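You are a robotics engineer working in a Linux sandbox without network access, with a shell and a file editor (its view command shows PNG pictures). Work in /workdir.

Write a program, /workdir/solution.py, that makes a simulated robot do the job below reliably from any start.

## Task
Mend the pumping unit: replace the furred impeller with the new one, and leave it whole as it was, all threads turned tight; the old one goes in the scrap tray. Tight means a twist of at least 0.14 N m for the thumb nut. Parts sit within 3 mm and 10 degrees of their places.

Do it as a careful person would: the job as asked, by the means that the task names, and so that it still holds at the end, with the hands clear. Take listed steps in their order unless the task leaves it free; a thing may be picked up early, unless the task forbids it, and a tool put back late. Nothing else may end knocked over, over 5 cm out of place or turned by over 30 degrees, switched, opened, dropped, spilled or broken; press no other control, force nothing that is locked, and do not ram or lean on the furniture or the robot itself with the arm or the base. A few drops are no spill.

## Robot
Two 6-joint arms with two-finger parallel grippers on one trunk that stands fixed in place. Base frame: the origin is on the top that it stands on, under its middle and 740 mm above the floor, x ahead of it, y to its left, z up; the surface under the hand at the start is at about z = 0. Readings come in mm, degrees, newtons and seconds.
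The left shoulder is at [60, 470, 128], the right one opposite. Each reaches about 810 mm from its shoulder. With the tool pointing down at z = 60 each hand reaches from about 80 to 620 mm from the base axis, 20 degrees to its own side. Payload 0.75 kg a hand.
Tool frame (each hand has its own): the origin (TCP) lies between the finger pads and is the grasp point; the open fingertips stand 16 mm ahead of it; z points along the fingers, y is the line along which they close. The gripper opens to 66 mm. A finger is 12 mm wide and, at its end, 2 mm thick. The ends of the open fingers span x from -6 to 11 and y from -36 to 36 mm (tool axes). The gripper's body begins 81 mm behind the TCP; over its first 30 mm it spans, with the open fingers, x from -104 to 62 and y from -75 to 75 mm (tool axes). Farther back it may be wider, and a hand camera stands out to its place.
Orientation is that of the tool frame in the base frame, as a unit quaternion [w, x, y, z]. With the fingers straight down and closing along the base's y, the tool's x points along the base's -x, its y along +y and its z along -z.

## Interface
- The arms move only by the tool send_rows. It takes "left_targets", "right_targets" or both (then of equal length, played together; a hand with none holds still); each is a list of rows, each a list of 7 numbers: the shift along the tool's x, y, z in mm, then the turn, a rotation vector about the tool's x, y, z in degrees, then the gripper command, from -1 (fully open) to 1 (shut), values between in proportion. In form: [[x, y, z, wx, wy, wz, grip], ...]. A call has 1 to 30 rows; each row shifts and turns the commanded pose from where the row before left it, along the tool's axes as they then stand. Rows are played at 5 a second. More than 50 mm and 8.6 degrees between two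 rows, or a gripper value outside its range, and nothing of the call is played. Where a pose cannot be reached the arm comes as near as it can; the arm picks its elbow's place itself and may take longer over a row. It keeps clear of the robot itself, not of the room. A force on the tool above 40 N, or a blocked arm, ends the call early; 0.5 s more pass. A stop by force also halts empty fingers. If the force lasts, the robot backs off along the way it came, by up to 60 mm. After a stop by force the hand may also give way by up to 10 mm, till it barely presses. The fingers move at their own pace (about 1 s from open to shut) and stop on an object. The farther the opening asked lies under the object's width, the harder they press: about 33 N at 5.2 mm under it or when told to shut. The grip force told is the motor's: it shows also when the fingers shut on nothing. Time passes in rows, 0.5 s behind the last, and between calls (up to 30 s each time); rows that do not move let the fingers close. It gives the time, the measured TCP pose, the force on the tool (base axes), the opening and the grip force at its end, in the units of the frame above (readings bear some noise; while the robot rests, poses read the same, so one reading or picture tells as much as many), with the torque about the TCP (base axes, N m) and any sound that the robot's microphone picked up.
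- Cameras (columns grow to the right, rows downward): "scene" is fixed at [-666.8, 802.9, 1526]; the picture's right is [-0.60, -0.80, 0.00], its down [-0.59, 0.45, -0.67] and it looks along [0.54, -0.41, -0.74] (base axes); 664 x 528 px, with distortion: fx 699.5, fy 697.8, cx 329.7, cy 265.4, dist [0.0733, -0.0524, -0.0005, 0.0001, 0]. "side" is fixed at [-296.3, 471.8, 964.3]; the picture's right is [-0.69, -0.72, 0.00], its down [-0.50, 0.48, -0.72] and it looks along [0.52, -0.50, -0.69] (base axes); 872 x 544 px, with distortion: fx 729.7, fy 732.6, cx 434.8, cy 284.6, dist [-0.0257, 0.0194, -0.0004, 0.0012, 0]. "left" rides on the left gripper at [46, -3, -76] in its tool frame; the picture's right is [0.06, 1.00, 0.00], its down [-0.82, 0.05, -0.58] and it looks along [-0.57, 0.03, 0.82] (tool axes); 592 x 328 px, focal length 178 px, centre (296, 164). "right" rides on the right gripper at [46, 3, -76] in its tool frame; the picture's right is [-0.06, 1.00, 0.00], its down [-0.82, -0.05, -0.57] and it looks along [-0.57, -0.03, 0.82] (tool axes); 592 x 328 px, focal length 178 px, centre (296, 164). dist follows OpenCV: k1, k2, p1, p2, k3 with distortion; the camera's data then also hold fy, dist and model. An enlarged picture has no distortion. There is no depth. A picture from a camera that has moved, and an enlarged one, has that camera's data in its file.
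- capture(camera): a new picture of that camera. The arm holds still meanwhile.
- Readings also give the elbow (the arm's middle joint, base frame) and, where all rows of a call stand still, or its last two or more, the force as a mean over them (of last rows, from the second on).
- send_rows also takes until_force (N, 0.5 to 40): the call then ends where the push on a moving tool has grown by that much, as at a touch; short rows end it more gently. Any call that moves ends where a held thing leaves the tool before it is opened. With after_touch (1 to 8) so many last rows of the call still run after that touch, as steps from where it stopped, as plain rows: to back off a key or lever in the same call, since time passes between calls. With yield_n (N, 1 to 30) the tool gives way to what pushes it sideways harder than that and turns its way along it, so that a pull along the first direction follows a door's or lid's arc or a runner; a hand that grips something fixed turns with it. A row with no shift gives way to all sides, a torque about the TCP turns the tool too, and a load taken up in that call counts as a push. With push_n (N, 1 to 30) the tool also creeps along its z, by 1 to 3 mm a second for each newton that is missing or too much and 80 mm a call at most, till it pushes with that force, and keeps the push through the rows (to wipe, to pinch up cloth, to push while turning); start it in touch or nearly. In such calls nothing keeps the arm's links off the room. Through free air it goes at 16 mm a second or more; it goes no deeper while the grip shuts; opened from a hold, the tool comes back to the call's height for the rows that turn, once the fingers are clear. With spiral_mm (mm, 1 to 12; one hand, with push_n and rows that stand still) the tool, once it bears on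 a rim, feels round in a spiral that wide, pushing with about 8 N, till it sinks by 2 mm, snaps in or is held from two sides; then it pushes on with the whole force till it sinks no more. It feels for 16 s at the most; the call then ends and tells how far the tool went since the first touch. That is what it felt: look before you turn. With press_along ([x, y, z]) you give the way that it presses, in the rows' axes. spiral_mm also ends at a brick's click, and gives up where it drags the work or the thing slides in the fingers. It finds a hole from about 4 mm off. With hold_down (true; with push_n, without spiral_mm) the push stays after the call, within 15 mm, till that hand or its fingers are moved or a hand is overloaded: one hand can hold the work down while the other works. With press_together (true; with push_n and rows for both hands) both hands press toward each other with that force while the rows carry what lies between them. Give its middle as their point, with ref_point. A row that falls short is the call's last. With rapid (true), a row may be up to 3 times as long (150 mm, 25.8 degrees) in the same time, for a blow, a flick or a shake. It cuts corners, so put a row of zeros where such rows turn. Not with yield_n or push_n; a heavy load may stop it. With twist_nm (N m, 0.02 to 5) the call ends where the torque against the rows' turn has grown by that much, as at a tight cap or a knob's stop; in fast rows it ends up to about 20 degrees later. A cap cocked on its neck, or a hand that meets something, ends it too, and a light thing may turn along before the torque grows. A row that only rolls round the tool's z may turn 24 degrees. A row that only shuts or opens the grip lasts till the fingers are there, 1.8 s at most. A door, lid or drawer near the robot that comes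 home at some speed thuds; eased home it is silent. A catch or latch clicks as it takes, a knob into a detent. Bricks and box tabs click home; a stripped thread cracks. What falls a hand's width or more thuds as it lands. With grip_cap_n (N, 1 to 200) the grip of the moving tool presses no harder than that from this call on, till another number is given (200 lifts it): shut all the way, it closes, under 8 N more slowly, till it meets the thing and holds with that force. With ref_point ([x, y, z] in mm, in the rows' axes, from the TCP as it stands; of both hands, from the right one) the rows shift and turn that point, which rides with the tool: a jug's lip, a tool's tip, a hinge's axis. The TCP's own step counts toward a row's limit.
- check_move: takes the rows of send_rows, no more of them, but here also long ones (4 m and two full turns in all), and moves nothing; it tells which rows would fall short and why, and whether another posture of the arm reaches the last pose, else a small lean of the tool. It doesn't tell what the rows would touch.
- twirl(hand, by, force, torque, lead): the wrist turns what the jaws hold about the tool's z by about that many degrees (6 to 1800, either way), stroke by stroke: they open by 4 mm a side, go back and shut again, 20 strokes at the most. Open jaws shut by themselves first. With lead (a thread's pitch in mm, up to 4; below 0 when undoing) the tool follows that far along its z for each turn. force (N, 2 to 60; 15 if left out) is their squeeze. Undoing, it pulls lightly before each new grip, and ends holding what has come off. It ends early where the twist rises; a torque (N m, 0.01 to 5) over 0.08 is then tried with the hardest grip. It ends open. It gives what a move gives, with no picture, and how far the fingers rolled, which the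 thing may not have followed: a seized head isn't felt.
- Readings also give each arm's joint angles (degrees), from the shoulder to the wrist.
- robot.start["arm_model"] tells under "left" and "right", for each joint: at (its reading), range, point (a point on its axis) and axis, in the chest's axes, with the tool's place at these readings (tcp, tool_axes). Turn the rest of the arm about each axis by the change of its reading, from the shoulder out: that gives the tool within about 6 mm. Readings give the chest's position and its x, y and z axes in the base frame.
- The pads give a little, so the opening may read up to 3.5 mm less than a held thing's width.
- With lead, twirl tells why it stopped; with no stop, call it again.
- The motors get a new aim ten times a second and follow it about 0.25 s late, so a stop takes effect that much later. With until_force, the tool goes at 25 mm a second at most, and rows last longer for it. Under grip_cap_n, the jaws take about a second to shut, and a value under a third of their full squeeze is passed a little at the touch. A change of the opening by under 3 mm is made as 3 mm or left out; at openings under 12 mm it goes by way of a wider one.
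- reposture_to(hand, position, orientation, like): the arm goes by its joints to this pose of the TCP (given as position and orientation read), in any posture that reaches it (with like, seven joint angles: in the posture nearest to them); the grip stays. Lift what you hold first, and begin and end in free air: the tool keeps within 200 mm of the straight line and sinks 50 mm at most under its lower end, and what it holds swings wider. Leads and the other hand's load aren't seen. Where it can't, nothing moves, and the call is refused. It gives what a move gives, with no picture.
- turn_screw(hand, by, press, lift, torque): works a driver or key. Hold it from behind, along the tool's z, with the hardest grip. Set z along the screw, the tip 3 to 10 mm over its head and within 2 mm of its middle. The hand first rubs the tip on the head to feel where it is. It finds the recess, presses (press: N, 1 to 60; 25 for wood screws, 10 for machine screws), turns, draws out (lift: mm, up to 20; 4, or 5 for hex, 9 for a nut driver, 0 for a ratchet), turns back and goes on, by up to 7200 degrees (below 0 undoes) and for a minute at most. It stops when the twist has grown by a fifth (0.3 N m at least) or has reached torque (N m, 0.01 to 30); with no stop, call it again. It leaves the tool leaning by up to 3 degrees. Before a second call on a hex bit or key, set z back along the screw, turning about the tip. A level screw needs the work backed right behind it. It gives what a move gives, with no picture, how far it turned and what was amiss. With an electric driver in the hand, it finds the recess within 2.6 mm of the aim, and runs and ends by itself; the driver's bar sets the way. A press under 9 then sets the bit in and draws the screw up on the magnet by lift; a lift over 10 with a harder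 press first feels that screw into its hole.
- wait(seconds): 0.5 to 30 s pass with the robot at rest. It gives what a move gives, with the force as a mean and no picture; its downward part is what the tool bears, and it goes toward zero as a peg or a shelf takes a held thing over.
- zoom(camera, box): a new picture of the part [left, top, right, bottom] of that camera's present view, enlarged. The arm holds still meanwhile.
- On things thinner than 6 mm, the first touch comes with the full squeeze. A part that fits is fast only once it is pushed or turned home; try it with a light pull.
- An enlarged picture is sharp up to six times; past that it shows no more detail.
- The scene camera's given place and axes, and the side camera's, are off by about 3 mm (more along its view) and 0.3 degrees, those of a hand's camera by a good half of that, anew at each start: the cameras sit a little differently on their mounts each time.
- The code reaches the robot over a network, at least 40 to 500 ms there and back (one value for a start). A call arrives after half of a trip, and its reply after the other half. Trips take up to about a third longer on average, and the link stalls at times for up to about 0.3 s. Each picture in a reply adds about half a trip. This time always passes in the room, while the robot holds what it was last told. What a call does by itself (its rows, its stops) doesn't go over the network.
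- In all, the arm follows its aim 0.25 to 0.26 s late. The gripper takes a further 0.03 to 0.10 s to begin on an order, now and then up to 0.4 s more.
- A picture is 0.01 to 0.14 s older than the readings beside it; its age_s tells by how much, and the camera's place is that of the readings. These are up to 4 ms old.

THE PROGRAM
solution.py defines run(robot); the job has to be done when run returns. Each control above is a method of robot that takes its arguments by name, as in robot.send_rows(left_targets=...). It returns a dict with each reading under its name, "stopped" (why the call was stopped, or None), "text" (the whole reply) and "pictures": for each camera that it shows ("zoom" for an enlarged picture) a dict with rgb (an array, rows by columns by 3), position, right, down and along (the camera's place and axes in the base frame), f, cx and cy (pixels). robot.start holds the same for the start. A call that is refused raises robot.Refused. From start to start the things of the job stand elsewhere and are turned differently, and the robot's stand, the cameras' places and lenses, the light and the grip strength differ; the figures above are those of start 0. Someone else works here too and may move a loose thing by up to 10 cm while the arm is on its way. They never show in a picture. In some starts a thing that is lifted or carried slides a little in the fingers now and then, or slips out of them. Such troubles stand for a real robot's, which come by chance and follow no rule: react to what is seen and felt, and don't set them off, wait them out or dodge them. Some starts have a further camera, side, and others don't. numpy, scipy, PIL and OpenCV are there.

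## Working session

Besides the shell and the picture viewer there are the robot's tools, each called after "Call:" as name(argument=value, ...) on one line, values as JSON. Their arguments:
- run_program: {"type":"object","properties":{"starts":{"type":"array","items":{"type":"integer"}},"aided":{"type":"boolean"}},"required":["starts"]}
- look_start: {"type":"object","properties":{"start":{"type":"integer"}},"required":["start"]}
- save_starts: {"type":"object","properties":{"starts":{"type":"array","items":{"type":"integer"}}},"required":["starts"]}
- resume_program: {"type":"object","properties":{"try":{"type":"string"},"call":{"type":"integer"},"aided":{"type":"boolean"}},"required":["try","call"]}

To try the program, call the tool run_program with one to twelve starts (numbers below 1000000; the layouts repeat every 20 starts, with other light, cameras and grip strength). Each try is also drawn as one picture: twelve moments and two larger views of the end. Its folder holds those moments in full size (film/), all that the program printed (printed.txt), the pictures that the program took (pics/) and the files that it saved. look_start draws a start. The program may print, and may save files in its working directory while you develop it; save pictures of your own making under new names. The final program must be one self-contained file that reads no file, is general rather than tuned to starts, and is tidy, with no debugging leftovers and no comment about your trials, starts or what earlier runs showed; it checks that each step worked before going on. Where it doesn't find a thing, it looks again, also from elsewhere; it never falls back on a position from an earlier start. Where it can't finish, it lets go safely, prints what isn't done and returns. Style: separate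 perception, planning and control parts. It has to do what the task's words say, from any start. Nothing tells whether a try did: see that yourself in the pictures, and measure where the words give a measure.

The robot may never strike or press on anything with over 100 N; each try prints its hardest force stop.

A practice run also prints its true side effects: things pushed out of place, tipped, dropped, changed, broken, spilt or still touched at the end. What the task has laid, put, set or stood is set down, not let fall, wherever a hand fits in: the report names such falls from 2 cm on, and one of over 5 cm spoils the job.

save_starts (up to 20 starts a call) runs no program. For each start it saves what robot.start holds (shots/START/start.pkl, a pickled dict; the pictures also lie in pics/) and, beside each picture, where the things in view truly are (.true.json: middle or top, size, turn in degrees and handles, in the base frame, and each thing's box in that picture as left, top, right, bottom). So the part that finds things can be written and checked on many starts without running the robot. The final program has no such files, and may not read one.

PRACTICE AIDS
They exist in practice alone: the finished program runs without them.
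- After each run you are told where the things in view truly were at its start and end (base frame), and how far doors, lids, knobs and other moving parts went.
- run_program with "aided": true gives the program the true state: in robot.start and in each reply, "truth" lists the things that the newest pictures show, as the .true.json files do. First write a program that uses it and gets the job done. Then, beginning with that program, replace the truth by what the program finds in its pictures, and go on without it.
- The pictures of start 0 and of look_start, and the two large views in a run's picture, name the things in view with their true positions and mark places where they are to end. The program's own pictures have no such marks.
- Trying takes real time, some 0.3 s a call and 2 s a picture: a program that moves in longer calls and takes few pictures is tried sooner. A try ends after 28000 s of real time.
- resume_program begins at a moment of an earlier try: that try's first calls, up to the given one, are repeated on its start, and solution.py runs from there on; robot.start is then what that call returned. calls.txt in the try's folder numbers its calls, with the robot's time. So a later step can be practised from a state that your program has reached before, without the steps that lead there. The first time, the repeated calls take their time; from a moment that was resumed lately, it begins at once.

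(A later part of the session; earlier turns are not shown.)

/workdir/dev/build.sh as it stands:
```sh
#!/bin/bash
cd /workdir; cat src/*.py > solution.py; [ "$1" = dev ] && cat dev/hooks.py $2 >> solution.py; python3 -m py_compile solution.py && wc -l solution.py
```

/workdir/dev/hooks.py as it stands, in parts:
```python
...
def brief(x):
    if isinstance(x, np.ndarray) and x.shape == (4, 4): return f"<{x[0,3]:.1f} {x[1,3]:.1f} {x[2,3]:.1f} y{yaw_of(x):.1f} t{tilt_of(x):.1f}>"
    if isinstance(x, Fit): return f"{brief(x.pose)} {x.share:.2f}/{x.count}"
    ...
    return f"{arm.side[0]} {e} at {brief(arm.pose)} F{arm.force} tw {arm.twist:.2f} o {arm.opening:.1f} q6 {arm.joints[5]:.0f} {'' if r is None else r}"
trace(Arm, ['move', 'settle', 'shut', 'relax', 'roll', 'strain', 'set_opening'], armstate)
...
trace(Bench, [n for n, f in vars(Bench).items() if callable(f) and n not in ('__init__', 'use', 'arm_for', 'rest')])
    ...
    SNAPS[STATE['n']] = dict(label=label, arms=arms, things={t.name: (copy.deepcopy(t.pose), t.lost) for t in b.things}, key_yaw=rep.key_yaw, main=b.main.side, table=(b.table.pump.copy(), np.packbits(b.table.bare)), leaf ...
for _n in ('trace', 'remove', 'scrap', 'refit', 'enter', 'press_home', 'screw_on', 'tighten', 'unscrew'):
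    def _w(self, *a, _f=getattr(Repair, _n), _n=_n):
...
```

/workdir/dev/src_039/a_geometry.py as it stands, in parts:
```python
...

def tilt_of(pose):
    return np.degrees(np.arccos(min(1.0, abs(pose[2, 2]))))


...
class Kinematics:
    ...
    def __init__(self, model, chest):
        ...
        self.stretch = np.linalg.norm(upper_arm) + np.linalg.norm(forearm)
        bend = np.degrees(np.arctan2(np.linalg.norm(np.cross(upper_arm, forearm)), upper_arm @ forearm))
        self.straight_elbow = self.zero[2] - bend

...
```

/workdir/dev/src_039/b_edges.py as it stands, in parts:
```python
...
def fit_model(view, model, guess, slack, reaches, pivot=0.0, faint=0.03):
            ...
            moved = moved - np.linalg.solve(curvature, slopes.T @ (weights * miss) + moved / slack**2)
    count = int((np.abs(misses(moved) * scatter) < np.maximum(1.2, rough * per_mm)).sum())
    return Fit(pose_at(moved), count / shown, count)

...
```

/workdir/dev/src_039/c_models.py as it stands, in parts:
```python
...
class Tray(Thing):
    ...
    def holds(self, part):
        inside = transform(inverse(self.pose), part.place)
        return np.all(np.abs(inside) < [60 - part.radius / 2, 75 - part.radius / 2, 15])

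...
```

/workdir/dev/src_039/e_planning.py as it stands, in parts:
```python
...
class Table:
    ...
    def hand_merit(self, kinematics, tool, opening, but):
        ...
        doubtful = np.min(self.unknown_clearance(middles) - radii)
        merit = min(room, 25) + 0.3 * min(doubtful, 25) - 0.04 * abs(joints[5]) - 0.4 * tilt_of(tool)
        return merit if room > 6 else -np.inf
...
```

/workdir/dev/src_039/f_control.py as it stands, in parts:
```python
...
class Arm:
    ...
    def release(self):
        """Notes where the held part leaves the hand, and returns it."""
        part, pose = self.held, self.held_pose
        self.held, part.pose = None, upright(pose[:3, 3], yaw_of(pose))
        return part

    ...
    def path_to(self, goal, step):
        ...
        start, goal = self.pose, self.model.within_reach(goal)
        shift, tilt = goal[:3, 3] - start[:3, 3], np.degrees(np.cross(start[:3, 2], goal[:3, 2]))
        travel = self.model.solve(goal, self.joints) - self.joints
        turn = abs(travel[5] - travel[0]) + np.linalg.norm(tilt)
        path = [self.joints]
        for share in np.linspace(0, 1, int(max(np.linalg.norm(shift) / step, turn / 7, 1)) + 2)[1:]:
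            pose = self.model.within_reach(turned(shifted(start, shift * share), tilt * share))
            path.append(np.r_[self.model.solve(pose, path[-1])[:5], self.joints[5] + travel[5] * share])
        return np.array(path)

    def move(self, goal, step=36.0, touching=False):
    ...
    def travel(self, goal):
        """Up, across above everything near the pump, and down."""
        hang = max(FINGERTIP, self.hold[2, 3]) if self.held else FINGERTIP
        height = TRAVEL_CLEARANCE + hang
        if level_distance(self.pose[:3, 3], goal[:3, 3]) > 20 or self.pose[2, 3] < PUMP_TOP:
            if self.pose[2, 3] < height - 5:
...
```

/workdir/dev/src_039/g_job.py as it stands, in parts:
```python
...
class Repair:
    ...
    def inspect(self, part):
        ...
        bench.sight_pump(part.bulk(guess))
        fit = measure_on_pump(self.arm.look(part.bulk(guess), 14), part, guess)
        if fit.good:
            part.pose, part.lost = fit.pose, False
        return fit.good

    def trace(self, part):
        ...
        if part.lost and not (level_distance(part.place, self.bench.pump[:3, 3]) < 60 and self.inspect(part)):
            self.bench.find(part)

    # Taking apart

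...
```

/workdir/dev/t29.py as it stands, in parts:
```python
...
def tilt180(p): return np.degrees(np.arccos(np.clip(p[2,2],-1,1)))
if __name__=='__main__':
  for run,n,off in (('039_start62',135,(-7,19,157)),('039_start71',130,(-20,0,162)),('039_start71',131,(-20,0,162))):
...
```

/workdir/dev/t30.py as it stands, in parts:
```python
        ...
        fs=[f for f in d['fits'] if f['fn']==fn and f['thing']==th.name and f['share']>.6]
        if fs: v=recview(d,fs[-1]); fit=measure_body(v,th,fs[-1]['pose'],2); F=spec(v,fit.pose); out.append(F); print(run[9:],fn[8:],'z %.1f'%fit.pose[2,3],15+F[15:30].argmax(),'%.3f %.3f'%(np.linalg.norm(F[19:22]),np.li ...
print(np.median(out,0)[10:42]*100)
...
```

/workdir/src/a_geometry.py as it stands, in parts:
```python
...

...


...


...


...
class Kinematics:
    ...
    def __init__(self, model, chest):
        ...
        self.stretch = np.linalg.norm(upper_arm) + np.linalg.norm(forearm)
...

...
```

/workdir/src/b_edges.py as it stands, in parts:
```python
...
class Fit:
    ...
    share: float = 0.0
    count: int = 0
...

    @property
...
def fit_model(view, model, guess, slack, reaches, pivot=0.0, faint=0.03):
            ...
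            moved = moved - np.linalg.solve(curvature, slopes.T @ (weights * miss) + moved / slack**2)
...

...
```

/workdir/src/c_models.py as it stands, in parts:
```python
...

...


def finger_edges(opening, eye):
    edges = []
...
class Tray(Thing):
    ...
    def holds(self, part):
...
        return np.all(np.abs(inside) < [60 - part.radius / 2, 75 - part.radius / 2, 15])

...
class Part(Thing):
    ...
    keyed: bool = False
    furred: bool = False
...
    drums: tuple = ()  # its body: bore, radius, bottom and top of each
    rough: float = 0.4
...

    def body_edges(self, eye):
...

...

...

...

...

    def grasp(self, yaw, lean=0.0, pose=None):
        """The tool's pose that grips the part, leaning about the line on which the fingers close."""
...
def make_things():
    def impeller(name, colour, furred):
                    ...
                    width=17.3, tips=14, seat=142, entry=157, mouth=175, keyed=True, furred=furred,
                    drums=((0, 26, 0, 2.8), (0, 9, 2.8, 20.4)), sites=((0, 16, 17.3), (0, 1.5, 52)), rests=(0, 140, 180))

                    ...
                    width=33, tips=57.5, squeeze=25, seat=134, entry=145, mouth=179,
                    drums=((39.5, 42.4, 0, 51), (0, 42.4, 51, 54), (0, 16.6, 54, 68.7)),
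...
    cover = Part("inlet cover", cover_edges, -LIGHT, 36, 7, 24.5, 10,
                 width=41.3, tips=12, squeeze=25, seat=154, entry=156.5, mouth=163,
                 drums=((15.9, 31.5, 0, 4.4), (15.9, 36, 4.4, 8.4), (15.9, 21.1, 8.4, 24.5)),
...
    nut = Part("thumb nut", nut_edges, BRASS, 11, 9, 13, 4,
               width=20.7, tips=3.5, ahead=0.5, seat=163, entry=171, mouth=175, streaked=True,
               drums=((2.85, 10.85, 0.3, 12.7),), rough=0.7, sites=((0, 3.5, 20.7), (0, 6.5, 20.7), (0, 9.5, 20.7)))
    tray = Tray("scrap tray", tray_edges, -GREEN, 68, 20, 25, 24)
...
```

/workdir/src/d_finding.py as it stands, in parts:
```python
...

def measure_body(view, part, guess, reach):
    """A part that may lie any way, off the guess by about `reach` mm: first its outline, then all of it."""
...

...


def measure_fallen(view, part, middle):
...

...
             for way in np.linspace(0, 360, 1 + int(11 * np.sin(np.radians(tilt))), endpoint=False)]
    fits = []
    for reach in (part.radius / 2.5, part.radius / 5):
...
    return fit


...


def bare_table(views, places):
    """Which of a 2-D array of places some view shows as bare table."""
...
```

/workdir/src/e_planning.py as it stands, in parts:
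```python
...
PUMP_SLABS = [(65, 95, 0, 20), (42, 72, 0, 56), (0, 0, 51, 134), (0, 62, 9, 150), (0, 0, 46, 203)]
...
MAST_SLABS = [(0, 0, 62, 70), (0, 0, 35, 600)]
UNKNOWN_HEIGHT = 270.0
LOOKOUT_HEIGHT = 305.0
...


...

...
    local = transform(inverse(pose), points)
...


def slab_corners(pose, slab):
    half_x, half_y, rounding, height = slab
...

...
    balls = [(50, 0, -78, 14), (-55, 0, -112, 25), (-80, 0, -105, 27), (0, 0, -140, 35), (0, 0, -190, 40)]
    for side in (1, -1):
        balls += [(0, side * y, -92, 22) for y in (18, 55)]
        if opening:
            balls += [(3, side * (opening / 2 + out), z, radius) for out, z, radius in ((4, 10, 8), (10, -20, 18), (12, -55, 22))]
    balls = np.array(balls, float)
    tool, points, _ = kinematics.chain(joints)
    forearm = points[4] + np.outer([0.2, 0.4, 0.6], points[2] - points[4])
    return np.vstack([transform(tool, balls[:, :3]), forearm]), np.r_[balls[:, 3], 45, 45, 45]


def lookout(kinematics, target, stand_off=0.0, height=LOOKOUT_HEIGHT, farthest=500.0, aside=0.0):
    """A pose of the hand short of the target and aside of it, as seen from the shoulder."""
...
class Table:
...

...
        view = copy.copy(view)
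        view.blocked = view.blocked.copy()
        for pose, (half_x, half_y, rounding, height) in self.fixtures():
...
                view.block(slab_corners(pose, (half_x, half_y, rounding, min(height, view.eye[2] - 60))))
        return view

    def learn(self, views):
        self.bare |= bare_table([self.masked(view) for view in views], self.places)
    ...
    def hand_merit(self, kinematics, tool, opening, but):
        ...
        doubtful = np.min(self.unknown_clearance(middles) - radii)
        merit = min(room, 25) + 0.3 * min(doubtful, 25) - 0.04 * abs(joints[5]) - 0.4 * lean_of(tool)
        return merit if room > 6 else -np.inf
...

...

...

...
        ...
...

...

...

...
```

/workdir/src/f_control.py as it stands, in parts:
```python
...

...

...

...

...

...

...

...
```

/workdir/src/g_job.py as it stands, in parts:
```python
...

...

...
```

```bash
cd /workdir && python3 - <<'E'
import sys; sys.path.insert(0,'dev')
from ed import *
A,B,C,D,P,F,G='a_geometry.py','b_edges.py','c_models.py','d_finding.py','e_planning.py','f_control.py','g_job.py'
sub(A,'''def tilt_of(pose):
    return np.degrees(np.arccos(min(1.0, abs(pose[2, 2]))))
''','''def angle_between(one, other):
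    return np.degrees(np.arctan2(np.linalg.norm(np.cross(one, other)), one @ other))


def tilt_of(part):
    return angle_between(part[:3, 2], UP)


def lean_of(tool):
    return angle_between(tool[:3, 2], -UP)
''')
sub(A,'''        bend = np.degrees(np.arctan2(np.linalg.norm(np.cross(upper_arm, forearm)), upper_arm @ forearm))
        self.straight_elbow = self.zero[2] - bend''','''        self.straight_elbow = self.zero[2] - angle_between(upper_arm, forearm)''')
sub(P,'0.4 * tilt_of(tool)','0.4 * lean_of(tool)')
sub('dev/hooks.py','t{tilt_of(x):.1f}','t{tilt_of(x):.1f}')
# models
sub(C,'''    rough: float = 0.4
''','''    rough: float = 0.4
    sites: tuple = ()  # where else it can be pinched: how far off its axis, the height and the width
    rests: tuple = (0, 90, 180)  # the tilts in which it can lie on the table
''')
sub(C,'''    def grasp(self, yaw''','''    def solids(self):
        """Its drums, and the one that an impeller's vanes sweep."""
        return self.drums + ((0, 26, 0, 10.6),) * self.keyed

    def lowest(self, pose):
        cos, sin = pose[2, 2], np.linalg.norm(pose[:2, 2])
        return pose[2, 3] + min(z * cos - radius * sin for _, radius, *heights in self.drums for z in heights)

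    def lying(self, turn, spot):
        """Its pose when it is turned by this matrix and lies on the spot."""
        pose = make_pose(matrix=turn)
        return shifted(pose, spot - np.r_[self.middle(pose)[:2], self.lowest(pose)])

    def pinches(self):
        """All ways to grip it: the tool's pose in its frame, how deep the fingers go, and the width."""
        for (offset, height, width), spin in itertools.product(self.sites, range(0, 360, 15)):
            site = pointing_down(UP * height + heading(spin + 90) * offset, spin)
            for lean, depth in itertools.product(range(-180, 180, 5), (2, 5)):
                yield nudged(site, [0, 0, 0, 0, lean, 0]) @ make_pose([-3.8, 0, depth - FINGERTIP]), depth, width

    def grasp(self, yaw''')
sub(C,'(0, 9, 2.8, 20.4)))','(0, 9, 2.8, 20.4)), sites=((0, 16, 17.3), (0, 1.5, 52)), rests=(0, 140, 180))')
sub(C,'(0, 16.6, 54, 68.7)))','(0, 16.6, 54, 68.7)),\n                    sites=((0, 62, 33), (41, 4, 3), (-41, 4, 3)))')
sub(C,'(15.9, 21.1, 8.4, 24.5)))','(15.9, 21.1, 8.4, 24.5)),\n                 sites=((0, 17, 41.3), (26, 5, 20), (-26, 5, 20)), rests=(0, 133, 180))')
sub(C,'rough=0.7)','rough=0.7, sites=((0, 3.5, 20.7), (0, 6.5, 20.7), (0, 9.5, 20.7)))')
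sub(C,'''def finger_edges(''','''def finger_points(opening):
    """Points all over the ends of both fingers."""
    back = np.array([0, 3, 7, 12, 18, 26, 35, 45])[:, None]
    points = [[-1.1, 0, 0] + back * [-0.44, 0, -1], [8.85, 0, 0] + back * [0.25, 0, -1], [3.8, 0, 0] + back * [0, 0, -1]]
    points = np.vstack(points + [inner + [0, 2, 0] + back * [0, 0.2, 0] for inner in points]) + [0, opening / 2, FINGERTIP]
    return np.vstack([points, points * [1, -1, 1]])


def finger_edges(''')
# finding
between(D,'def measure_body(','def bare_table(','''def measure_body(view, part, guess, reach):
    """A part that may lie any way, off the guess by about `reach` mm: first its outline, then all of it."""
    def fit(model, start, turn, reaches):
        return fit_model(view, model, start, [2 * reach] * 3 + [turn, turn, 0.01], reaches, part.height / 2)

    starts = [fit(part.body_outline, guess, turn, np.geomspace(reach, 1.5, 3)).pose for turn in (0.2, 15)]
    return best_fit(fit(part.body_edges, start, 10, [2.5, 1.5, 0.8]) for start in starts)


def measure_fallen(view, part, middle):
    """A part that lies any way with its middle near this point; the ways in which it can rest are likelier."""
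    def merit(fit):
        return fit.strength * fit.share * (1 if np.abs(tilt_of(fit.pose) - np.array(part.rests)).min() < 12 else 0.85)

    nearby = middle - UP * part.rim + level_grid(steps_within(16, 2), steps_within(16, 2))
    middle = next((place + UP * part.rim for place in likely_places([view], part, nearby)), middle)
    turns = [rotation(tilt * heading(way)) for tilt in range(0, 181, 30)
             for way in np.linspace(0, 360, 1 + int(11 * np.sin(np.radians(tilt))), endpoint=False)]
    fits = []
    for reach in (part.radius / 2.5, part.radius / 5):
        fits += [measure_body(view, part, make_pose(middle - turn @ UP * part.height / 2, turn), reach) for turn in turns]
        middle = part.middle(max(fits, key=merit).pose)
    fit = max(fits, key=merit)
    if part.streaked and not is_right_way_round(view, part, fit.pose):
        fit.pose = nudged(fit.pose, [0, 0, 0, 180, 0, 0], part.height / 2)
    return fit


def is_right_way_round(view, nut, pose):
    """Whether the nut's top is where the pose has it. Only its top shows streaks, and only if it is seen well."""
    sight = angle_between(view.eye - nut.middle(pose), pose[:3, 2])
    if abs(sight - 90) < 20:
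        return pose[:3, 2] @ nut.pose[:3, 2] > 0
    rings = np.array([circle(radius, nut.height * (sight < 90), LIGHT, 120).points for radius in (6.5, 7.5, 8.5)])
    light = view.shades(transform(pose, rings)).mean(0) @ LIGHT
    streaks = np.linalg.norm(np.fft.rfft(np.nan_to_num(light - np.nanmean(light)))[16:23]) / 60
    return (streaks > 0.04) == (sight < 90)


''')
sub(C,'''    furred: bool = False
''','''    furred: bool = False
    streaked: bool = False  # on its top, which is like its underside otherwise
''')
sub(C,'entry=171, mouth=175,','entry=171, mouth=175, streaked=True,')
sub(B,'''    count: int = 0
''','''    count: int = 0
    strength: float = 0.0  # the count, with faint edges counting less
''')
sub(B,'''    count = int((np.abs(misses(moved) * scatter) < np.maximum(1.2, rough * per_mm)).sum())
    return Fit(pose_at(moved), count / shown, count)''','''    met = np.abs(misses(moved) * scatter) < np.maximum(1.2, rough * per_mm)
    return Fit(pose_at(moved), met.sum() / shown, met.sum(), trust @ met)''')
# planning
sub(P,'''MAST_SLABS =''','''PUMP_DRUMS = [(0, 36, 0, 142), (32, 36.5, 0, RIM_HEIGHT), (0, 3, 0, 175)]  # what the last slab really holds
BOARD_HEIGHT = 17.7
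MAST_SLABS =''')
sub(P,'''def slab_corners(''','''def drum_distance(points, pose, drum):
    bore, radius, bottom, top = drum
    local = transform(inverse(pose), points)
    level, height = np.linalg.norm(local[..., :2], axis=-1), local[..., 2]
    return np.hypot(np.clip(level, bore, radius) - level, np.clip(height, bottom, top) - height)


def slab_corners(''')
between(P,'def arm_spheres(','def lookout(','''def arm_spheres(kinematics, joints, opening=None):
    """Middles and radii of balls that fill the hand and the forearm, and the fingers if their opening is given."""
    balls = [(50, 0, -78, 14), (-55, 0, -112, 25), (-80, 0, -105, 27), (0, 0, -140, 35), (0, 0, -190, 40)]
    for side in (1, -1):
        balls += [(0, side * y, -92, 22) for y in (18, 55)]
        if opening:
            balls += [(3, side * (opening / 2 + out), z, radius) for out, z, radius in ((4, 10, 8), (10, -20, 18), (12, -55, 22))]
    balls = np.array(balls, float)
    tool, points, _ = kinematics.chain(joints)
    forearm = points[4] + np.outer([0.2, 0.4, 0.6], points[2] - points[4])
    return np.vstack([transform(tool, balls[:, :3]), forearm]), np.r_[balls[:, 3], 45, 45, 45]


''')
between(P,'    def masked(','    def learn(','''    def masked(self, view, above=0.0):
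        """The view, with what the fixtures hide marked as hidden; the pump only if it is higher than `above`."""
        view = copy.copy(view)
        view.blocked = view.blocked.copy()
        for pose, (half_x, half_y, rounding, height) in self.fixtures():
            if pose is not self.pump or height > above:
                view.block(slab_corners(pose, (half_x, half_y, rounding, min(height, view.eye[2] - 60))))
        return view

''')
s=open('src/'+P).read()+'''
    # Parts that have fallen

    def support(self, places):
        """The height at which something lies that falls on these places."""
        on_board = slab_distance(places * [1, 1, 0], self.pump, PUMP_SLABS[0]) == 0
        return np.where(level_distance(places, self.pump[:3, 3]) < 40, 152.0, BOARD_HEIGHT * on_board)

    def likely_falls(self, views, part, near=None):
        """The middles of patches like the part on the pump, and on its board and the table."""
        places = table_places(max(4.0, 0.7 * part.blur)).reshape(-1, 3)
        places = places if near is None else places[level_distance(places, near) < 220]
        places[:, 2] = self.support(places)
        found = []
        for above, keep, count in ((np.inf, places[:, 2] > 100, 2), (100, places[:, 2] < 100, 3)):
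            if keep.any():
                found += likely_places([self.masked(view, above) for view in views], part, places[keep], count)
        return [place + UP * part.rim for place in found]

    def rested(self, part, pose):
        """The pose, raised or lowered onto the table or the board if it is about there."""
        gap = part.lowest(pose) - self.support(part.middle(pose))
        return shifted(pose, -UP * gap) if abs(gap) < 9 and part.lowest(pose) < 100 else pose

    def finger_room(self, tools, opening, part):
        """For each pose of the tool, the room round fingers that reach for a fallen part."""
        points = finger_points(opening) @ tools[:, :3, :3].transpose(0, 2, 1) + tools[:, None, :3, 3]
        parts = [thing for thing in self.things if isinstance(thing, Part) and thing.pose is not None]
        trays = [thing for thing in self.things if isinstance(thing, Tray) and thing.holds(part)]
        slabs = [solid for solid in self.solids(but=parts + trays) if solid[1] is not PUMP_SLABS[-1]]
        drums = [(self.pump, drum) for drum in PUMP_DRUMS] + [(other.pose, drum) for other in parts for drum in other.solids()]
        rooms = [slab_distance(points, *slab) for slab in slabs] + [drum_distance(points, *drum) for drum in drums]
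        return np.min([points[..., 2], *rooms], axis=(0, 2))

    def leaning_merit(self, kinematics, tool, part):
        """Like `hand_merit`, for a hand that may lean far over, and without its fingers."""
        joints = kinematics.reaching(tool)
        if joints is None or kinematics.spare_reach(shifted(tool, UP * 50)) < 12 or joints[4] < 25 or abs(joints[3]) > 85:
            return -np.inf
        middles, radii = arm_spheres(kinematics, joints)
        room = np.min(self.clearance(middles, [part]) - radii)
        over_table = np.min(middles[:, 2] - radii)
        return min(room, 25) - 0.04 * abs(joints[5]) - 0.1 * abs(joints[3]) if min(room, over_table) > 9 else -np.inf

    def best_pinch(self, kinematics, part):
        """The tool's pose and the width to grip a fallen part, if it can be so that the hand can right it; or None."""
        grips, depths, widths = map(np.array, zip(*part.pinches()))
        tools = part.pose @ grips
        leans, slants = np.degrees(np.arccos(np.clip([-tools[:, 2, 2], -grips[:, 2, 2]], -1, 1)))
        room = np.zeros(len(tools))
        for width in set(widths):
            some = (widths == width) & (leans < 66) & (np.abs(tools[:, 2, 1]) < 0.6)
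            room[some] = self.finger_room(tools[some], width + PINCH_GAP, part)
        righting = 0.6 if part.lowest(part.pose) < 10 else 0.1
        merit = 4 * np.minimum(room, 2.5) + depths - 0.2 * leans - 20 * np.abs(tools[:, 2, 1]) - righting * np.maximum(slants - 55, 0)
        for index in np.argsort(-merit):
            ends = tools[index], nudged(tools[index], [0, 0, -PINCH_APPROACH, 0, 0, 0])
            if room[index] > 0.3 and all(self.leaning_merit(kinematics, tool, part) > -np.inf for tool in ends):
                return tools[index], widths[index]
        return None

    def best_righting(self, kinematics, part, hold, place):
        """The tool's pose that sets the held part on this place as nearly upright as can be; or None."""
        closing = inverse(hold)[:3, 1]
        for tilt in sorted(range(-180, 180, 5), key=abs):
            pose = part.lying(rotation(closing * tilt), np.zeros(3))
            tool = pose @ inverse(hold)
            if lean_of(tool) < (66 if abs(tilt) > 20 else 35) and transform(tool, finger_points(30))[:, 2].min() > 0.5:
                tools = [upright(place, yaw) @ tool for yaw in range(0, 360, 15)]
                merit = [self.leaning_merit(kinematics, tool, part) for tool in tools]
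                if max(merit) > -np.inf:
                    return tools[np.argmax(merit)]
        return None
'''
open('src/'+P,'w').write(s)
sub(P,'''LOOKOUT_HEIGHT = 305.0
''','''LOOKOUT_HEIGHT = 305.0
PINCH_GAP, PINCH_APPROACH = 10.0, 40.0
''')
sub(C,'''        inside = transform(inverse(self.pose), part.place)
        return np.all(np.abs(inside) < [60 - part.radius / 2, 75 - part.radius / 2, 15])''','''        inside = transform(inverse(self.pose), part.middle(part.pose)) - UP * part.height / 2
        return np.all(np.abs(inside) < [60 - part.radius / 2, 75 - part.radius / 2, 15])''')
# control
sub(F,'''        shift, tilt = goal[:3, 3] - start[:3, 3], np.degrees(np.cross(start[:3, 2], goal[:3, 2]))
        travel = self.model.solve(goal, self.joints) - self.joints
        turn = abs(travel[5] - travel[0]) + np.linalg.norm(tilt)
        path = [self.joints]
        for share in np.linspace(0, 1, int(max(np.linalg.norm(shift) / step, turn / 7, 1)) + 2)[1:]:
            pose = self.model.within_reach(turned(shifted(start, shift * share), tilt * share))
            path.append(np.r_[self.model.solve(pose, path[-1])[:5], self.joints[5] + travel[5] * share])
        return np.array(path)
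''','''        shift, axis = goal[:3, 3] - start[:3, 3], np.cross(start[:3, 2], goal[:3, 2])
        tilt = axis / (np.linalg.norm(axis) + 1e-9) * angle_between(start[:3, 2], goal[:3, 2])
        travel = self.model.solve(goal, self.joints) - self.joints
        turn = abs(travel[5] - travel[0]) + np.linalg.norm(tilt)
        path = [self.joints]
        for share in np.linspace(0, 1, int(max(np.linalg.norm(shift) / step, turn / 7, 1)) + 2)[1:]:
            pose = self.model.within_reach(turned(shifted(start, shift * share), tilt * share))
            path.append(self.model.solve(pose, path[-1]))
        return np.c_[np.array(path)[:, :5], np.linspace(self.joints[5], self.model.solve(goal, path[-1])[5], len(path))]
''')
sub(F,'''        hang = max(FINGERTIP, self.hold[2, 3]) if self.held else FINGERTIP
        height = TRAVEL_CLEARANCE + hang
''','''        hangs = [pose[2, 3] - self.held.lowest(pose @ self.hold) for pose in (self.pose, goal) if self.held]
        height = TRAVEL_CLEARANCE + max([FINGERTIP, *hangs])
''')
sub(F,'''        part, pose = self.held, self.held_pose
        self.held, part.pose = None, upright(pose[:3, 3], yaw_of(pose))
        return part''','''        part = self.held
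        part.pose, self.held = self.held_pose, None
        return part''')
sub(F,'''            if reply["stopped"]:
                self.read(self.robot.wait(seconds=0.5))
                self.aim = self.joints
            if self.held and self.opening < self.held.width / 2:
''','''            if reply["stopped"]:
                self.read(self.robot.wait(seconds=0.5))
                self.aim = self.joints
            if self.held and self.opening < self.span / 2:
''')
sub(F,'''        self.snapped = False  # since''','''        self.span = 0.0  # the opening when the fingers last shut
        self.snapped = False  # since''')
sub(F,'''        self.send([np.zeros(6)] * 3)

    def relax''','''        self.send([np.zeros(6)] * 3)
        self.span = self.opening

    def relax''')
# job
between(G,'    def find(self, thing','    def hover(','''    def find(self, thing, arm=None):
        """Looks where the thing was last seen, then where pictures suggest it is, then all over."""
        def places():
            if thing.pose is not None:
                yield thing.middle(thing.pose) * [1, 1, 0]
                self.views = self.fixed_views()
            if thing.lost:
                yield from (place for place in self.table.likely_falls(self.views, thing) if place[2] < 100)
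            else:
                views = [self.table.masked(view) for view in self.views]
                yield from likely_places(views, thing, self.table.open_places(thing), count=3)
            yield from level_grid([140, 300], [0, -220, 220, -380, 380]).reshape(-1, 3)

        look_for = self.look_for_fallen if thing.lost else self.look_for
        for place in places():
            if look_for(self.use(arm or self.arm_for(place)), thing, place):
                return
        raise Trouble(f"the {thing.name} is nowhere to be seen")

    def look_for(self, arm, thing, place):
        def look(*around):
            view = arm.look(*around)
            if arm.held:
                view.block(arm.held.bulk(arm.held_pose))
            return view

        past_load = dict(stand_off=40, height=LOOKOUT_HEIGHT + 20, aside=170) if arm.held else {}
        arm.travel(lookout(arm.model, place, **past_load))
        view = look()
        places = self.table.open_places(thing)
        places = places[level_distance(places, place) < 200]
        for spot in likely_places([self.table.masked(view)], thing, places, count=3) + [place]:
            guess = upright(spot, 0 if thing.pose is None else yaw_of(thing.pose))
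            fit = measure_on_table(look(thing.bulk(guess), thing.radius / 2 + 8), thing, guess)
            if fit.good:
                thing.pose = upright(fit.pose[:3, 3] * [1, 1, 0], yaw_of(fit.pose))
                self.table.learn([view])
                return True
        return False

    def look_for_fallen(self, arm, part, place):
        arm.travel(lookout(arm.model, place, 30))
        for middle in self.table.likely_falls([arm.look()], part, place):
            fit = self.examine(arm, part, middle)
            if fit.share > 0.65:
                part.pose = self.table.rested(part, fit.pose)
                return True
        return False

    def examine(self, arm, part, middle):
        return measure_fallen(arm.look(part.bulk(upright(middle - UP * part.height / 2)), 20), part, middle)

''')
sub(G,'''        raise Trouble(f"the {part.name} is out of reach")

''','''        part.lost = True
        raise Trouble(f"the {part.name} is hard to get at")

    # Parts that have fallen

    def recover(self, part):
        """Finds a fallen part, and sees to it that it stands upright where it can be gripped."""
        for _ in range(6):
            self.find(part)
            if tilt_of(part.pose) < 20 and part.lowest(part.pose) < 3:
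                standing = upright(part.middle(part.pose) * [1, 1, 0], yaw_of(part.pose))
                if any(self.table.best_grasp(arm.model, part, LEANS, standing) is not None for arm in self.arms):
                    part.pose, part.lost = standing, False
                    return
            self.turn_up(part)
        raise Trouble(f"the {part.name} won't stand up")

    def turn_up(self, part):
        """Moves a fallen part to a bare spot, and leaves it there as nearly upright as one grip allows."""
        for arm in (self.main, self.helper):
            if self.table.best_pinch(arm.model, part):
                self.pinch(self.use(arm), part)
                return self.lay_down(arm)
        raise Trouble(f"the {part.name} is out of reach")

    def pinch(self, arm, part):
        """Takes a part that lies any way, after looks at it from close by till the plan for that holds."""
        for _ in range(3):
            plan = self.table.best_pinch(arm.model, part)
            if plan is None:
                raise Trouble(f"there is no room to grip the {part.name}")
            (tool, width), planned = plan, part.pose
            arm.set_opening(width + PINCH_GAP)
            arm.travel(nudged(tool, [0, 0, -PINCH_APPROACH, 0, 0, 0]))
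            fit = self.examine(arm, part, part.middle(planned))
            if not fit.good:
                raise Trouble(f"the {part.name} isn't where it was")
            part.pose = self.table.rested(part, fit.pose)
            if angle_between(part.pose[:3, 2], planned[:3, 2]) < 8:
                break
        shift = part.middle(fit.pose) - part.middle(planned)
        arm.move(nudged(shifted(tool, shift), [0, 0, -20, 0, 0, 0]), step=6)
        arm.move(shifted(tool, shift), step=4)
        arm.settle(shifted(tool, shift), 1.0)
        arm.shut(part.squeeze)
        if abs(arm.opening - width) > 4.5:
            arm.set_opening(width + PINCH_GAP)
            arm.move(nudged(arm.pose, [0, 0, -PINCH_APPROACH, 0, 0, 0]), step=8)
            raise Trouble(f"the fingers missed the {part.name}")
        arm.held, arm.hold = part, inverse(tool) @ planned
        arm.move(shifted(arm.pose, UP * 30), step=6)

    def lay_down(self, arm):
        part = arm.held
        for place in itertools.islice(self.table.free_spots(part, [arm.model]), 12):
            tool = self.table.best_righting(arm.model, part, arm.hold, place)
            if tool is not None:
                arm.travel(shifted(tool, UP * 35))
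                arm.move(shifted(tool, UP * 5), step=7)
                arm.move(shifted(tool, UP * -1), step=2, touching=True)
                arm.release()
                arm.set_opening(min(arm.span + 16, FULL_OPENING))
                arm.move(nudged(arm.pose, [0, 0, -PINCH_APPROACH, 0, 0, 0]), step=8)
                return
        raise Trouble(f"there is no room to set the {part.name} down")

''')
sub(G,'''            if arm.held:
                self.park(arm, [arm])
''','''            if arm.held and arm.held.lost:
                self.lay_down(arm)
            elif arm.held:
                self.park(arm, [arm])
''')
sub(G,'''            self.bench.find(part)

    # Taking apart''','''            self.bench.recover(part)

    # Taking apart''')
sub(G,'''        fit = measure_on_pump(self.arm.look(part.bulk(guess), 14), part, guess)
        if fit.good:
            part.pose, part.lost = fit.pose, False
        return fit.good
''','''        view = self.arm.look(part.bulk(guess), 14)
        fit = measure_on_pump(view, part, guess)
        if not fit.good or part.lost and part.streaked and not is_right_way_round(view, part, fit.pose):
            return False
        part.pose, part.lost = fit.pose, False
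        return True
''')
H='dev/hooks.py'
sub(H,"t{tilt_of(x):.1f}","t{tilt_of(x):.1f}")
sub(H,"'set_opening'], armstate)","'set_opening'], armstate)\ntrace(Table, ['likely_falls'], lambda s, a, r: ' '.join(map(str, r)))\ntrace(Table, ['best_pinch'], lambda s, a, r: r and f'{brief(r[0])} w{r[1]} slant {angle_between(-r[0][:3,2], a[1].pose[:3,2]):.0f}')\ntrace(Table, ['best_righting'], lambda s, a, r: r is not None and f'{brief(r)} part {brief(r @ a[2])}')")
sub(H,"for _n in ('remove',","for _n in ('trace', 'remove',")
E
grep -n "def holds" -A3 src/c_models.py; cat > dev/x3.py <<'E'
def _run(robot):
    p = robot.start['left_position']
    run, n = ('039_start62', 131) if p[0] > 206 else ('039_start71', 129)
    rep = restore(robot, run, n)
    for a in rep.bench.arms: a.span = 0.0
    go_on(rep, 3)
E
dev/build.sh dev dev/x3.py; python3 -c "
import pickle
for r in (62,71): print({k:v['label'] for k,v in pickle.load(open(f'runs/039_start{r}/rec.pkl','rb'))['snaps'].items()})"; sed -i 's/measure_body(v,th,fs\[-1\]/measure_body(v,th,fs[-1]/' dev/t30.py; python3 - <<'E'
s=open('/workdir/dev/t29.py').read()
s=s.replace("if __name__","for t in things.values(): t.pose=np.eye(4)\nif __name__"); open('/workdir/dev/t29.py','w').write(s)
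E
python3 dev/t29.py | grep -v "strainer\|imp\|furred"
```

```text
149:    def holds(self, part):
150-        inside = transform(inverse(self.pose), part.middle(part.pose)) - UP * part.height / 2
151-        return np.all(np.abs(inside) < [60 - part.radius / 2, 75 - part.radius / 2, 15])
152-
2113 solution.py
{28: 'remove strainer', 50: 'remove inlet cover', 71: 'remove thumb nut', 77: 'unscrew', 131: 'remove thumb nut', 219: 'remove thumb nut', 306: 'remove thumb nut', 394: 'remove thumb nut'}
{30: 'remove strainer', 52: 'remove inlet cover', 73: 'remove thumb nut', 79: 'unscrew', 129: 'remove thumb nut', 212: 'remove thumb nut', 298: 'remove thumb nut', 383: 'remove thumb nut'}
039_start62 [ -7.98  19.46 163.87] 146.4546530052204 0.7841726618705036 109 4.539473028
039_start71 [-19.63   1.86 159.55] 178.84613417846083 0.8088235294117647 110 5.2582545860000005
039_start71 [-19.53  -0.83 164.85] 169.3341079600561 0.927536231884058 128 5.788871779000001
60 inlet co on_table [ 1.35 -0.58  0.24] tilt 6 0.64/135
60 inlet co part [-0.01 -0.01  0.01] tilt 1 0.79/156
60 thumb nu on_table [0.39 0.02 5.35] tilt 9 0.88/116
60 thumb nu part [ 0.64  0.27 -1.23] tilt 3 0.95/129
66 inlet co on_table [0.02 0.08 0.6 ] tilt 1 0.74/149
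66 inlet co part [0.01 0.04 0.07] tilt 1 0.81/158
66 thumb nu on_table [0.22 0.05 5.41] tilt 10 0.90/116
66 thumb nu part [ 0.53  0.07 -1.  ] tilt 2 0.97/132
72 inlet co on_table [ 0.36 -0.58  9.21] tilt 1 0.55/105
72 inlet co part [ 0.   -0.   -0.01] tilt 0 0.83/161
72 thumb nu on_table [ 0.31 -0.33  7.08] tilt 9 0.92/119
72 thumb nu part [-1.21  0.71 -2.65] tilt 3 0.95/128
```

```bash
cd /workdir && tail -8 solution.py
```

```text
        pickle.dump(dict(rec=REC, fits=STATE['fits'], snaps=SNAPS), open('rec.pkl', 'wb'))
        print('calls', STATE['n'], 'sim', STATE['t'], 'real', round(time.time() - t0), 'cpu', round(time.process_time()))
def _run(robot):
    p = robot.start['left_position']
    run, n = ('039_start62', 131) if p[0] > 206 else ('039_start71', 129)
    rep = restore(robot, run, n)
    for a in rep.bench.arms: a.span = 0.0
    go_on(rep, 3)
```

Call:
resume_program(try="039_start62", call=131, aided=true)

```text
start 62: the program ran to its end; ended at 966 s after 199 calls; force stops 0; side effects: none; picture: runs/040_start62/film.png
truly, at the start (base frame, mm): new impeller middle [94.0, -108.0, 11.0], turned -62.0 degrees; inlet cover middle [200.0, 50.0, 166.0], turned -90.0 degrees; strainer middle [200.0, 50.0, 168.0], turned -90.0 degrees; scrap top [264.0, -276.0, 4.0], turned -60.0 degrees; scrap tray middle [264.0, -276.0, 13.0], turned -60.0 degrees; leaflet middle [516.0, 339.0, 133.0], turned -97.0 degrees
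truly, at the end (base frame, mm): new impeller middle [94.0, -108.0, 11.0], turned -62.0 degrees; thumb nut middle [259.0, 258.0, 7.0], turned 158.0 degrees; inlet cover middle [66.0, 204.0, 12.0], turned -57.0 degrees; strainer middle [186.0, 234.0, 34.0], turned -73.0 degrees; furred impeller middle [200.0, 50.0, 153.0], turned -91.0 degrees; scrap top [264.0, -276.0, 4.0], turned -60.0 degrees; scrap tray middle [264.0, -276.0, 13.0], turned -60.0 degrees; leaflet middle [516.0, 339.0, 133.0], turned -97.0 degrees
Trouble: the thumb nut slipped out of the fingers.
solution.py:944: RuntimeWarning: Mean of empty slice
  streaks = np.linalg.norm(np.fft.rfft(np.nan_to_num(light - np.nanmean(light)))[16:23]) / 60
Trouble: the thumb nut isn't where it was.
Trouble: the thumb nut slipped out of the fingers.
Trouble: there is no room to grip the thumb nut.
Trouble: the thumb nut slipped out of the fingers.
left: ['take off the thumb nut', 'put the furred impeller in the scrap tray', 'fit the new impeller', 'screw the thumb nut tight', 'put on the inlet cover', 'put on the strainer']
calls 330 sim 965.5 real 589 cpu 194
```

```bash
cd /workdir && dev/L 040_start62 131 330 "look_for\|examine\|fixed_views\|clear_hands\|raised" | grep -v "move l err.*o 3[0-9]\.\|likely" | cut -c1-165 | head -90
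```

```text
 131 319.8 resumed at remove thumb nut
 131 319.8 remove thumb nut
 131 319.8 inspect thumb nut
 131 319.8 hover left thumb nut <212.8 61.1 182.5 y-72.3 t180.0>
 135 329.8 * pump top off by [-0.1 -0.4 -0.1] y0.1 t0.5> 0.90/162
 136 329.8 * measure_on_pump thumb nut <212.7 61.6 163.0 y-80.9 t0.0> -> <212.5 61.6 164.2 y-80.9 t0.4> 0.38/36 TRUE [193.0, 69.0] z144.0 y-122.0 t146
 136 329.8 recover thumb nut
 136 329.8 find thumb nut
 140 336.6 * measure_fallen thumb nut [208. 84. 161.] -> <203.2 90.9 167.8 y116.3 t94.3> 0.75/91 TRUE [193.0, 69.0] z144.0 y-122.0 t146
 140 336.6 turn_up thumb nut
 140 336.6 best_pinch <206.6 81.3 178.4 y-71.1 t179.0> w20.7 slant 95
 140 336.6 pinch left thumb nut
 140 336.6 best_pinch <206.6 81.3 178.4 y-71.1 t179.0> w20.7 slant 95
 144 350.9 * measure_fallen thumb nut [205.3 84.7 167.3] -> <201.5 81.0 166.1 y26.6 t143.5> 0.91/129 TRUE [193.0, 69.0] z144.0 y-122.0 t146
 144 350.9 best_pinch <206.7 83.6 177.3 y14.1 t173.2> w20.7 slant 145
 146 362.8 * measure_fallen thumb nut [205.4 81.3 160.9] -> <201.7 80.1 162.8 y31.3 t153.4> 0.93/120 TRUE [193.0, 69.0] z144.0 y-122.0 t146
 146 362.8 best_pinch <199.0 78.2 173.4 y156.6 t164.5> w20.7 slant 155
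 151 384.8 * measure_fallen thumb nut [204.6 80.6 157. ] -> <201.7 79.7 165.2 y177.9 t145.7> 0.92/134 TRUE [193.0, 69.0] z144.0 y-122.0 t146
 153 396.1 settle l err [ 0.8 -0.4 -0.4 0.1 0.1 -0.2] at <200.5 77.0 175.8 y156.4 t164.4> F[ 2.2 -13.7 2.9] tw 0.01 o 31.0 q6 124 
 155 399.1 shut l 200.00 at <199.5 77.1 175.7 y156.4 t164.6> F[ 2. -13. 2.2] tw 0.02 o 20.6 q6 124 
 156 401.8 !! stopped in row 7 (left hand): the held thing left the tool; the commanded pose is now the measured one
 158 405.9 move l err [-0.2 0.3 0.5 -0.6 0. 0.2] at <199.9 78.7 245.5 y156.7 t165.3> F[-3.1 13. -6.4] tw -0.04 o 0.0 q6 126 
 158 405.9 remove thumb nut
 158 405.9 inspect thumb nut
 158 405.9 hover left thumb nut <212.8 61.1 182.5 y-72.4 t180.0>
 162 416.0 * pump top off by [ 0.3 0. -0. ] y0.2 t0.6> 0.89/156
 163 416.0 * measure_on_pump thumb nut <212.7 61.6 163.0 y31.2 t0.0> -> <212.6 61.6 171.2 y31.2 t0.1> 0.38/35 TRUE [192.0, 68.0] z145.0 y-121.0 t154
 163 416.0 recover thumb nut
 163 416.0 find thumb nut
 167 422.2 * measure_fallen thumb nut [204. 80. 161.] -> <201.9 82.4 165.7 y-53.3 t150.6> 0.96/133 TRUE [192.0, 68.0] z145.0 y-121.0 t154
 167 422.2 turn_up thumb nut
 167 422.2 best_pinch <198.5 81.5 176.2 y155.8 t167.9> w20.7 slant 155
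 167 422.2 pinch left thumb nut
 167 422.2 best_pinch <198.5 81.5 176.2 y155.8 t167.9> w20.7 slant 155
 171 441.3 * measure_fallen thumb nut [205.1 82.3 160. ] -> <201.8 79.5 165.6 y-30.4 t153.6> 0.88/126 TRUE [192.0, 68.0] z145.0 y-121.0 t154
 173 452.3 settle l err [-0. 0.4 -0. 0.1 -0.2 0. ] at <198.1 78.7 175.9 y155.9 t167.7> F[ 1.8 -12. 2.4] tw -0.03 o 31.0 q6 123 
 175 455.3 shut l 200.00 at <198.3 79.0 176.1 y155.9 t167.8> F[ 1.7 -9.5 0.6] tw -0.02 o 20.6 q6 123 
 176 458.3 move l err [ 0.4 0.4 -2.4 -0. 0. 0. ] at <198.7 79.5 203.7 y155.8 t167.8> F[-0.1 -0.9 -5.8] tw 0.03 o 20.6 q6 124 
 176 458.3 lay_down left
 176 458.3 best_righting <322.7 216.7 20.6 y-60.0 t135.0> part <318.1 224.7 14.5 y108.8 t110.0>
 177 461.4 move l err [ 0.7 0.9 0.3 -0.1 -0.1 0.3] at <199.4 80.4 242.2 y156.2 t167.8> F[-2.3 10.8 -6.3] tw 0.03 o 20.6 q6 125 
 179 467.5 !! left hand out of reach, approached as far as the arm can: row 4 (row 4: joint 5 at its end (1 is at the shoulder); short by 4.0 mm and 3
 179 467.5 move l err [-31.1 -41.7 -2.4 -20.8 14.5 -33.5] at <291.6 175.0 239.5 y-96.8 t147.3> F[-0.3 1.5 -0.4] tw -0.02 o 20.6 q6 43 
 180 471.1 move l err [-2. 3. 1.8 0.2 0.3 0.1] at <320.7 219.6 57.4 y-59.9 t134.6> F[ 1.3 -2. 3. ] tw -0.03 o 20.6 q6 6 
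 181 474.0 move l err [ 0.3 0.9 -0.6 0.1 0.1 0.1] at <323.0 217.5 24.9 y-59.9 t134.8> F[-1.7 1.9 2.6] tw -0.01 o 20.6 q6 5 
 182 476.4 move l err [ 0.9 0.3 4.1 0. -0.1 0.2] at <323.6 217.0 23.7 y-59.8 t135.1> F[ 4. -4.5 11.9] tw -0.01 o 20.6 q6 5 
 184 480.9 find thumb nut
 185 483.1 !! left hand out of reach, approached as far as the arm can: row 6 (row 6: joint 5 at its end (1 is at the shoulder); short by 31.0 mm and 
 188 486.7 * measure_fallen thumb nut [200. 84. 161.] -> <201.0 78.5 166.1 y-179.6 t170.4> 0.78/35 TRUE [306.0, 215.0] z0.0 y25.0 t90
 188 486.7 turn_up thumb nut
 188 486.7 best_pinch <203.4 74.0 176.3 y-75.4 t172.3> w20.7 slant 170
 188 486.7 pinch left thumb nut
 188 486.7 best_pinch <203.4 74.0 176.3 y-75.4 t172.3> w20.7 slant 170
 192 500.9 * measure_fallen thumb nut [200.4 77.6 159.7] -> <191.4 78.3 158.7 y156.6 t92.6> 0.63/97 TRUE [306.0, 215.0] z0.0 y25.0 t90
 192 500.9 best_pinch <206.2 71.4 169.0 y-24.9 t152.3> w20.7 slant 65
 194 512.1 * measure_fallen thumb nut [197.3 75.6 158.4] -> <203.8 77.1 171.3 y-178.9 t90.9> 0.55/83 TRUE [306.0, 215.0] z0.0 y25.0 t90
 195 519.3 remove thumb nut
 195 519.3 inspect thumb nut
 195 519.3 hover left thumb nut <212.8 61.1 182.5 y-72.3 t180.0>
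 198 524.9 * pump top off by [-0. 0. 0.] y0.1 t0.6> 0.86/154
 199 524.9 * measure_on_pump thumb nut <212.7 61.6 163.0 y156.6 t0.0> -> <212.5 61.5 163.6 y156.6 t0.5> 0.31/29 TRUE [306.0, 215.0] z0.0 y25.0 t90
 199 524.9 recover thumb nut
 199 524.9 find thumb nut
 203 531.1 * measure_fallen thumb nut [224. 72. 161.] -> <220.2 67.8 153.6 y-9.4 t90.3> 0.58/89 TRUE [306.0, 215.0] z0.0 y25.0 t90
 204 531.1 * measure_fallen thumb nut [196. 76. 161.] -> <192.5 76.4 134.4 y-26.3 t79.4> 0.56/87 TRUE [306.0, 215.0] z0.0 y25.0 t90
 205 531.1 * measure_fallen thumb nut [320. 232. 9.] -> <311.6 235.6 18.9 y115.9 t90.7> 0.80/123 TRUE [306.0, 215.0] z0.0 y25.0 t90
 205 531.1 turn_up thumb nut
 205 531.1 best_pinch <317.8 224.1 17.6 y-64.8 t143.8> w20.7 slant 55
 205 531.1 pinch left thumb nut
 205 531.1 best_pinch <317.8 224.1 17.6 y-64.8 t143.8> w20.7 slant 55
 207 554.7 !! left hand out of reach, approached as far as the arm can: row 6 (row 6: joint 5 at its end (1 is at the shoulder); short by 9.0 mm and 2
 209 557.7 * measure_fallen thumb nut [314.4 229.7 10.9] -> <314.2 232.7 12.6 y-67.0 t90.8> 0.99/151 TRUE [306.0, 215.0] z0.0 y25.0 t90
 215 576.4 settle l err [-0.1 0.1 0.4 0.2 0. 0.2] at <320.2 221.3 19.6 y-64.7 t143.7> F[ 2. -1.6 -1.2] tw -0.05 o 30.7 q6 13 
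 217 579.5 shut l 200.00 at <319.8 221.4 19.7 y-64.6 t143.5> F[ 1.9 -1.5 0.1] tw -0.01 o 20.6 q6 13 
 218 582.5 move l err [-0.3 -0.6 -2.5 0.3 0.1 0.2] at <319.6 220.8 47.3 y-64.3 t143.2> F[-0.1 0.2 -6.5] tw -0.01 o 20.6 q6 13 
 218 582.5 lay_down left
 218 582.5 best_righting <318.0 228.3 18.9 y150.0 t150.0> part <317.4 228.6 4.3 y-72.2 t25.0>
 219 585.9 move l err [ 1.3 -3.9 -1.7 -0.6 -0.4 -0.2] at <320.9 216.9 232.2 y-64.6 t144.0> F[ 0.8 -0.2 -6.6] tw -0.04 o 20.6 q6 16 
 220 592.4 move l err [-0.6 1.9 2.6 0.3 0.5 -0.2] at <317.4 230.2 236.5 y149.8 t149.4> F[ 9.3 -9.3 3.5] tw 0.02 o 20.5 q6 162 
 221 595.4 move l err [ 1.7 -0.7 -0. -0.2 -0.2 -0.1] at <319.7 227.5 53.9 y149.9 t150.3> F[ 1.1 -0.5 3.2] tw 0.02 o 20.5 q6 166 
 222 598.2 move l err [-0.9 0.2 -1.3 0.1 0.3 -0.1] at <317.1 228.5 22.6 y149.9 t149.7> F[0.5 0. 2.8] tw -0.01 o 20.5 q6 166 
 223 600.6 move l err [-0.9 0.3 2.8 -0.1 0.2 -0.2] at <317.1 228.5 20.7 y149.8 t149.9> F[ 1.4 -2.9 11.4] tw 0.05 o 20.5 q6 167 
 225 605.0 find thumb nut
 230 616.3 * measure_fallen thumb nut [316. 232. 9.] -> <317.8 232.2 8.3 y57.6 t169.8> 0.78/99 TRUE [308.0, 218.0] z0.0 y-108.0 t180
 230 616.3 turn_up thumb nut
 230 616.3 best_pinch <322.4 231.0 21.8 y162.5 t139.9> w20.7 slant 130
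 230 616.3 pinch left thumb nut
 230 616.3 best_pinch <322.4 231.0 21.8 y162.5 t139.9> w20.7 slant 130
 235 639.8 * measure_fallen thumb nut [318.8 231.6 8. ] -> <316.5 229.5 14.5 y-60.5 t179.0> 0.99/147 TRUE [308.0, 218.0] z0.0 y-108.0 t180
 235 639.8 best_pinch <321.3 234.3 18.9 y-135.6 t125.6> w20.7 slant 125
```

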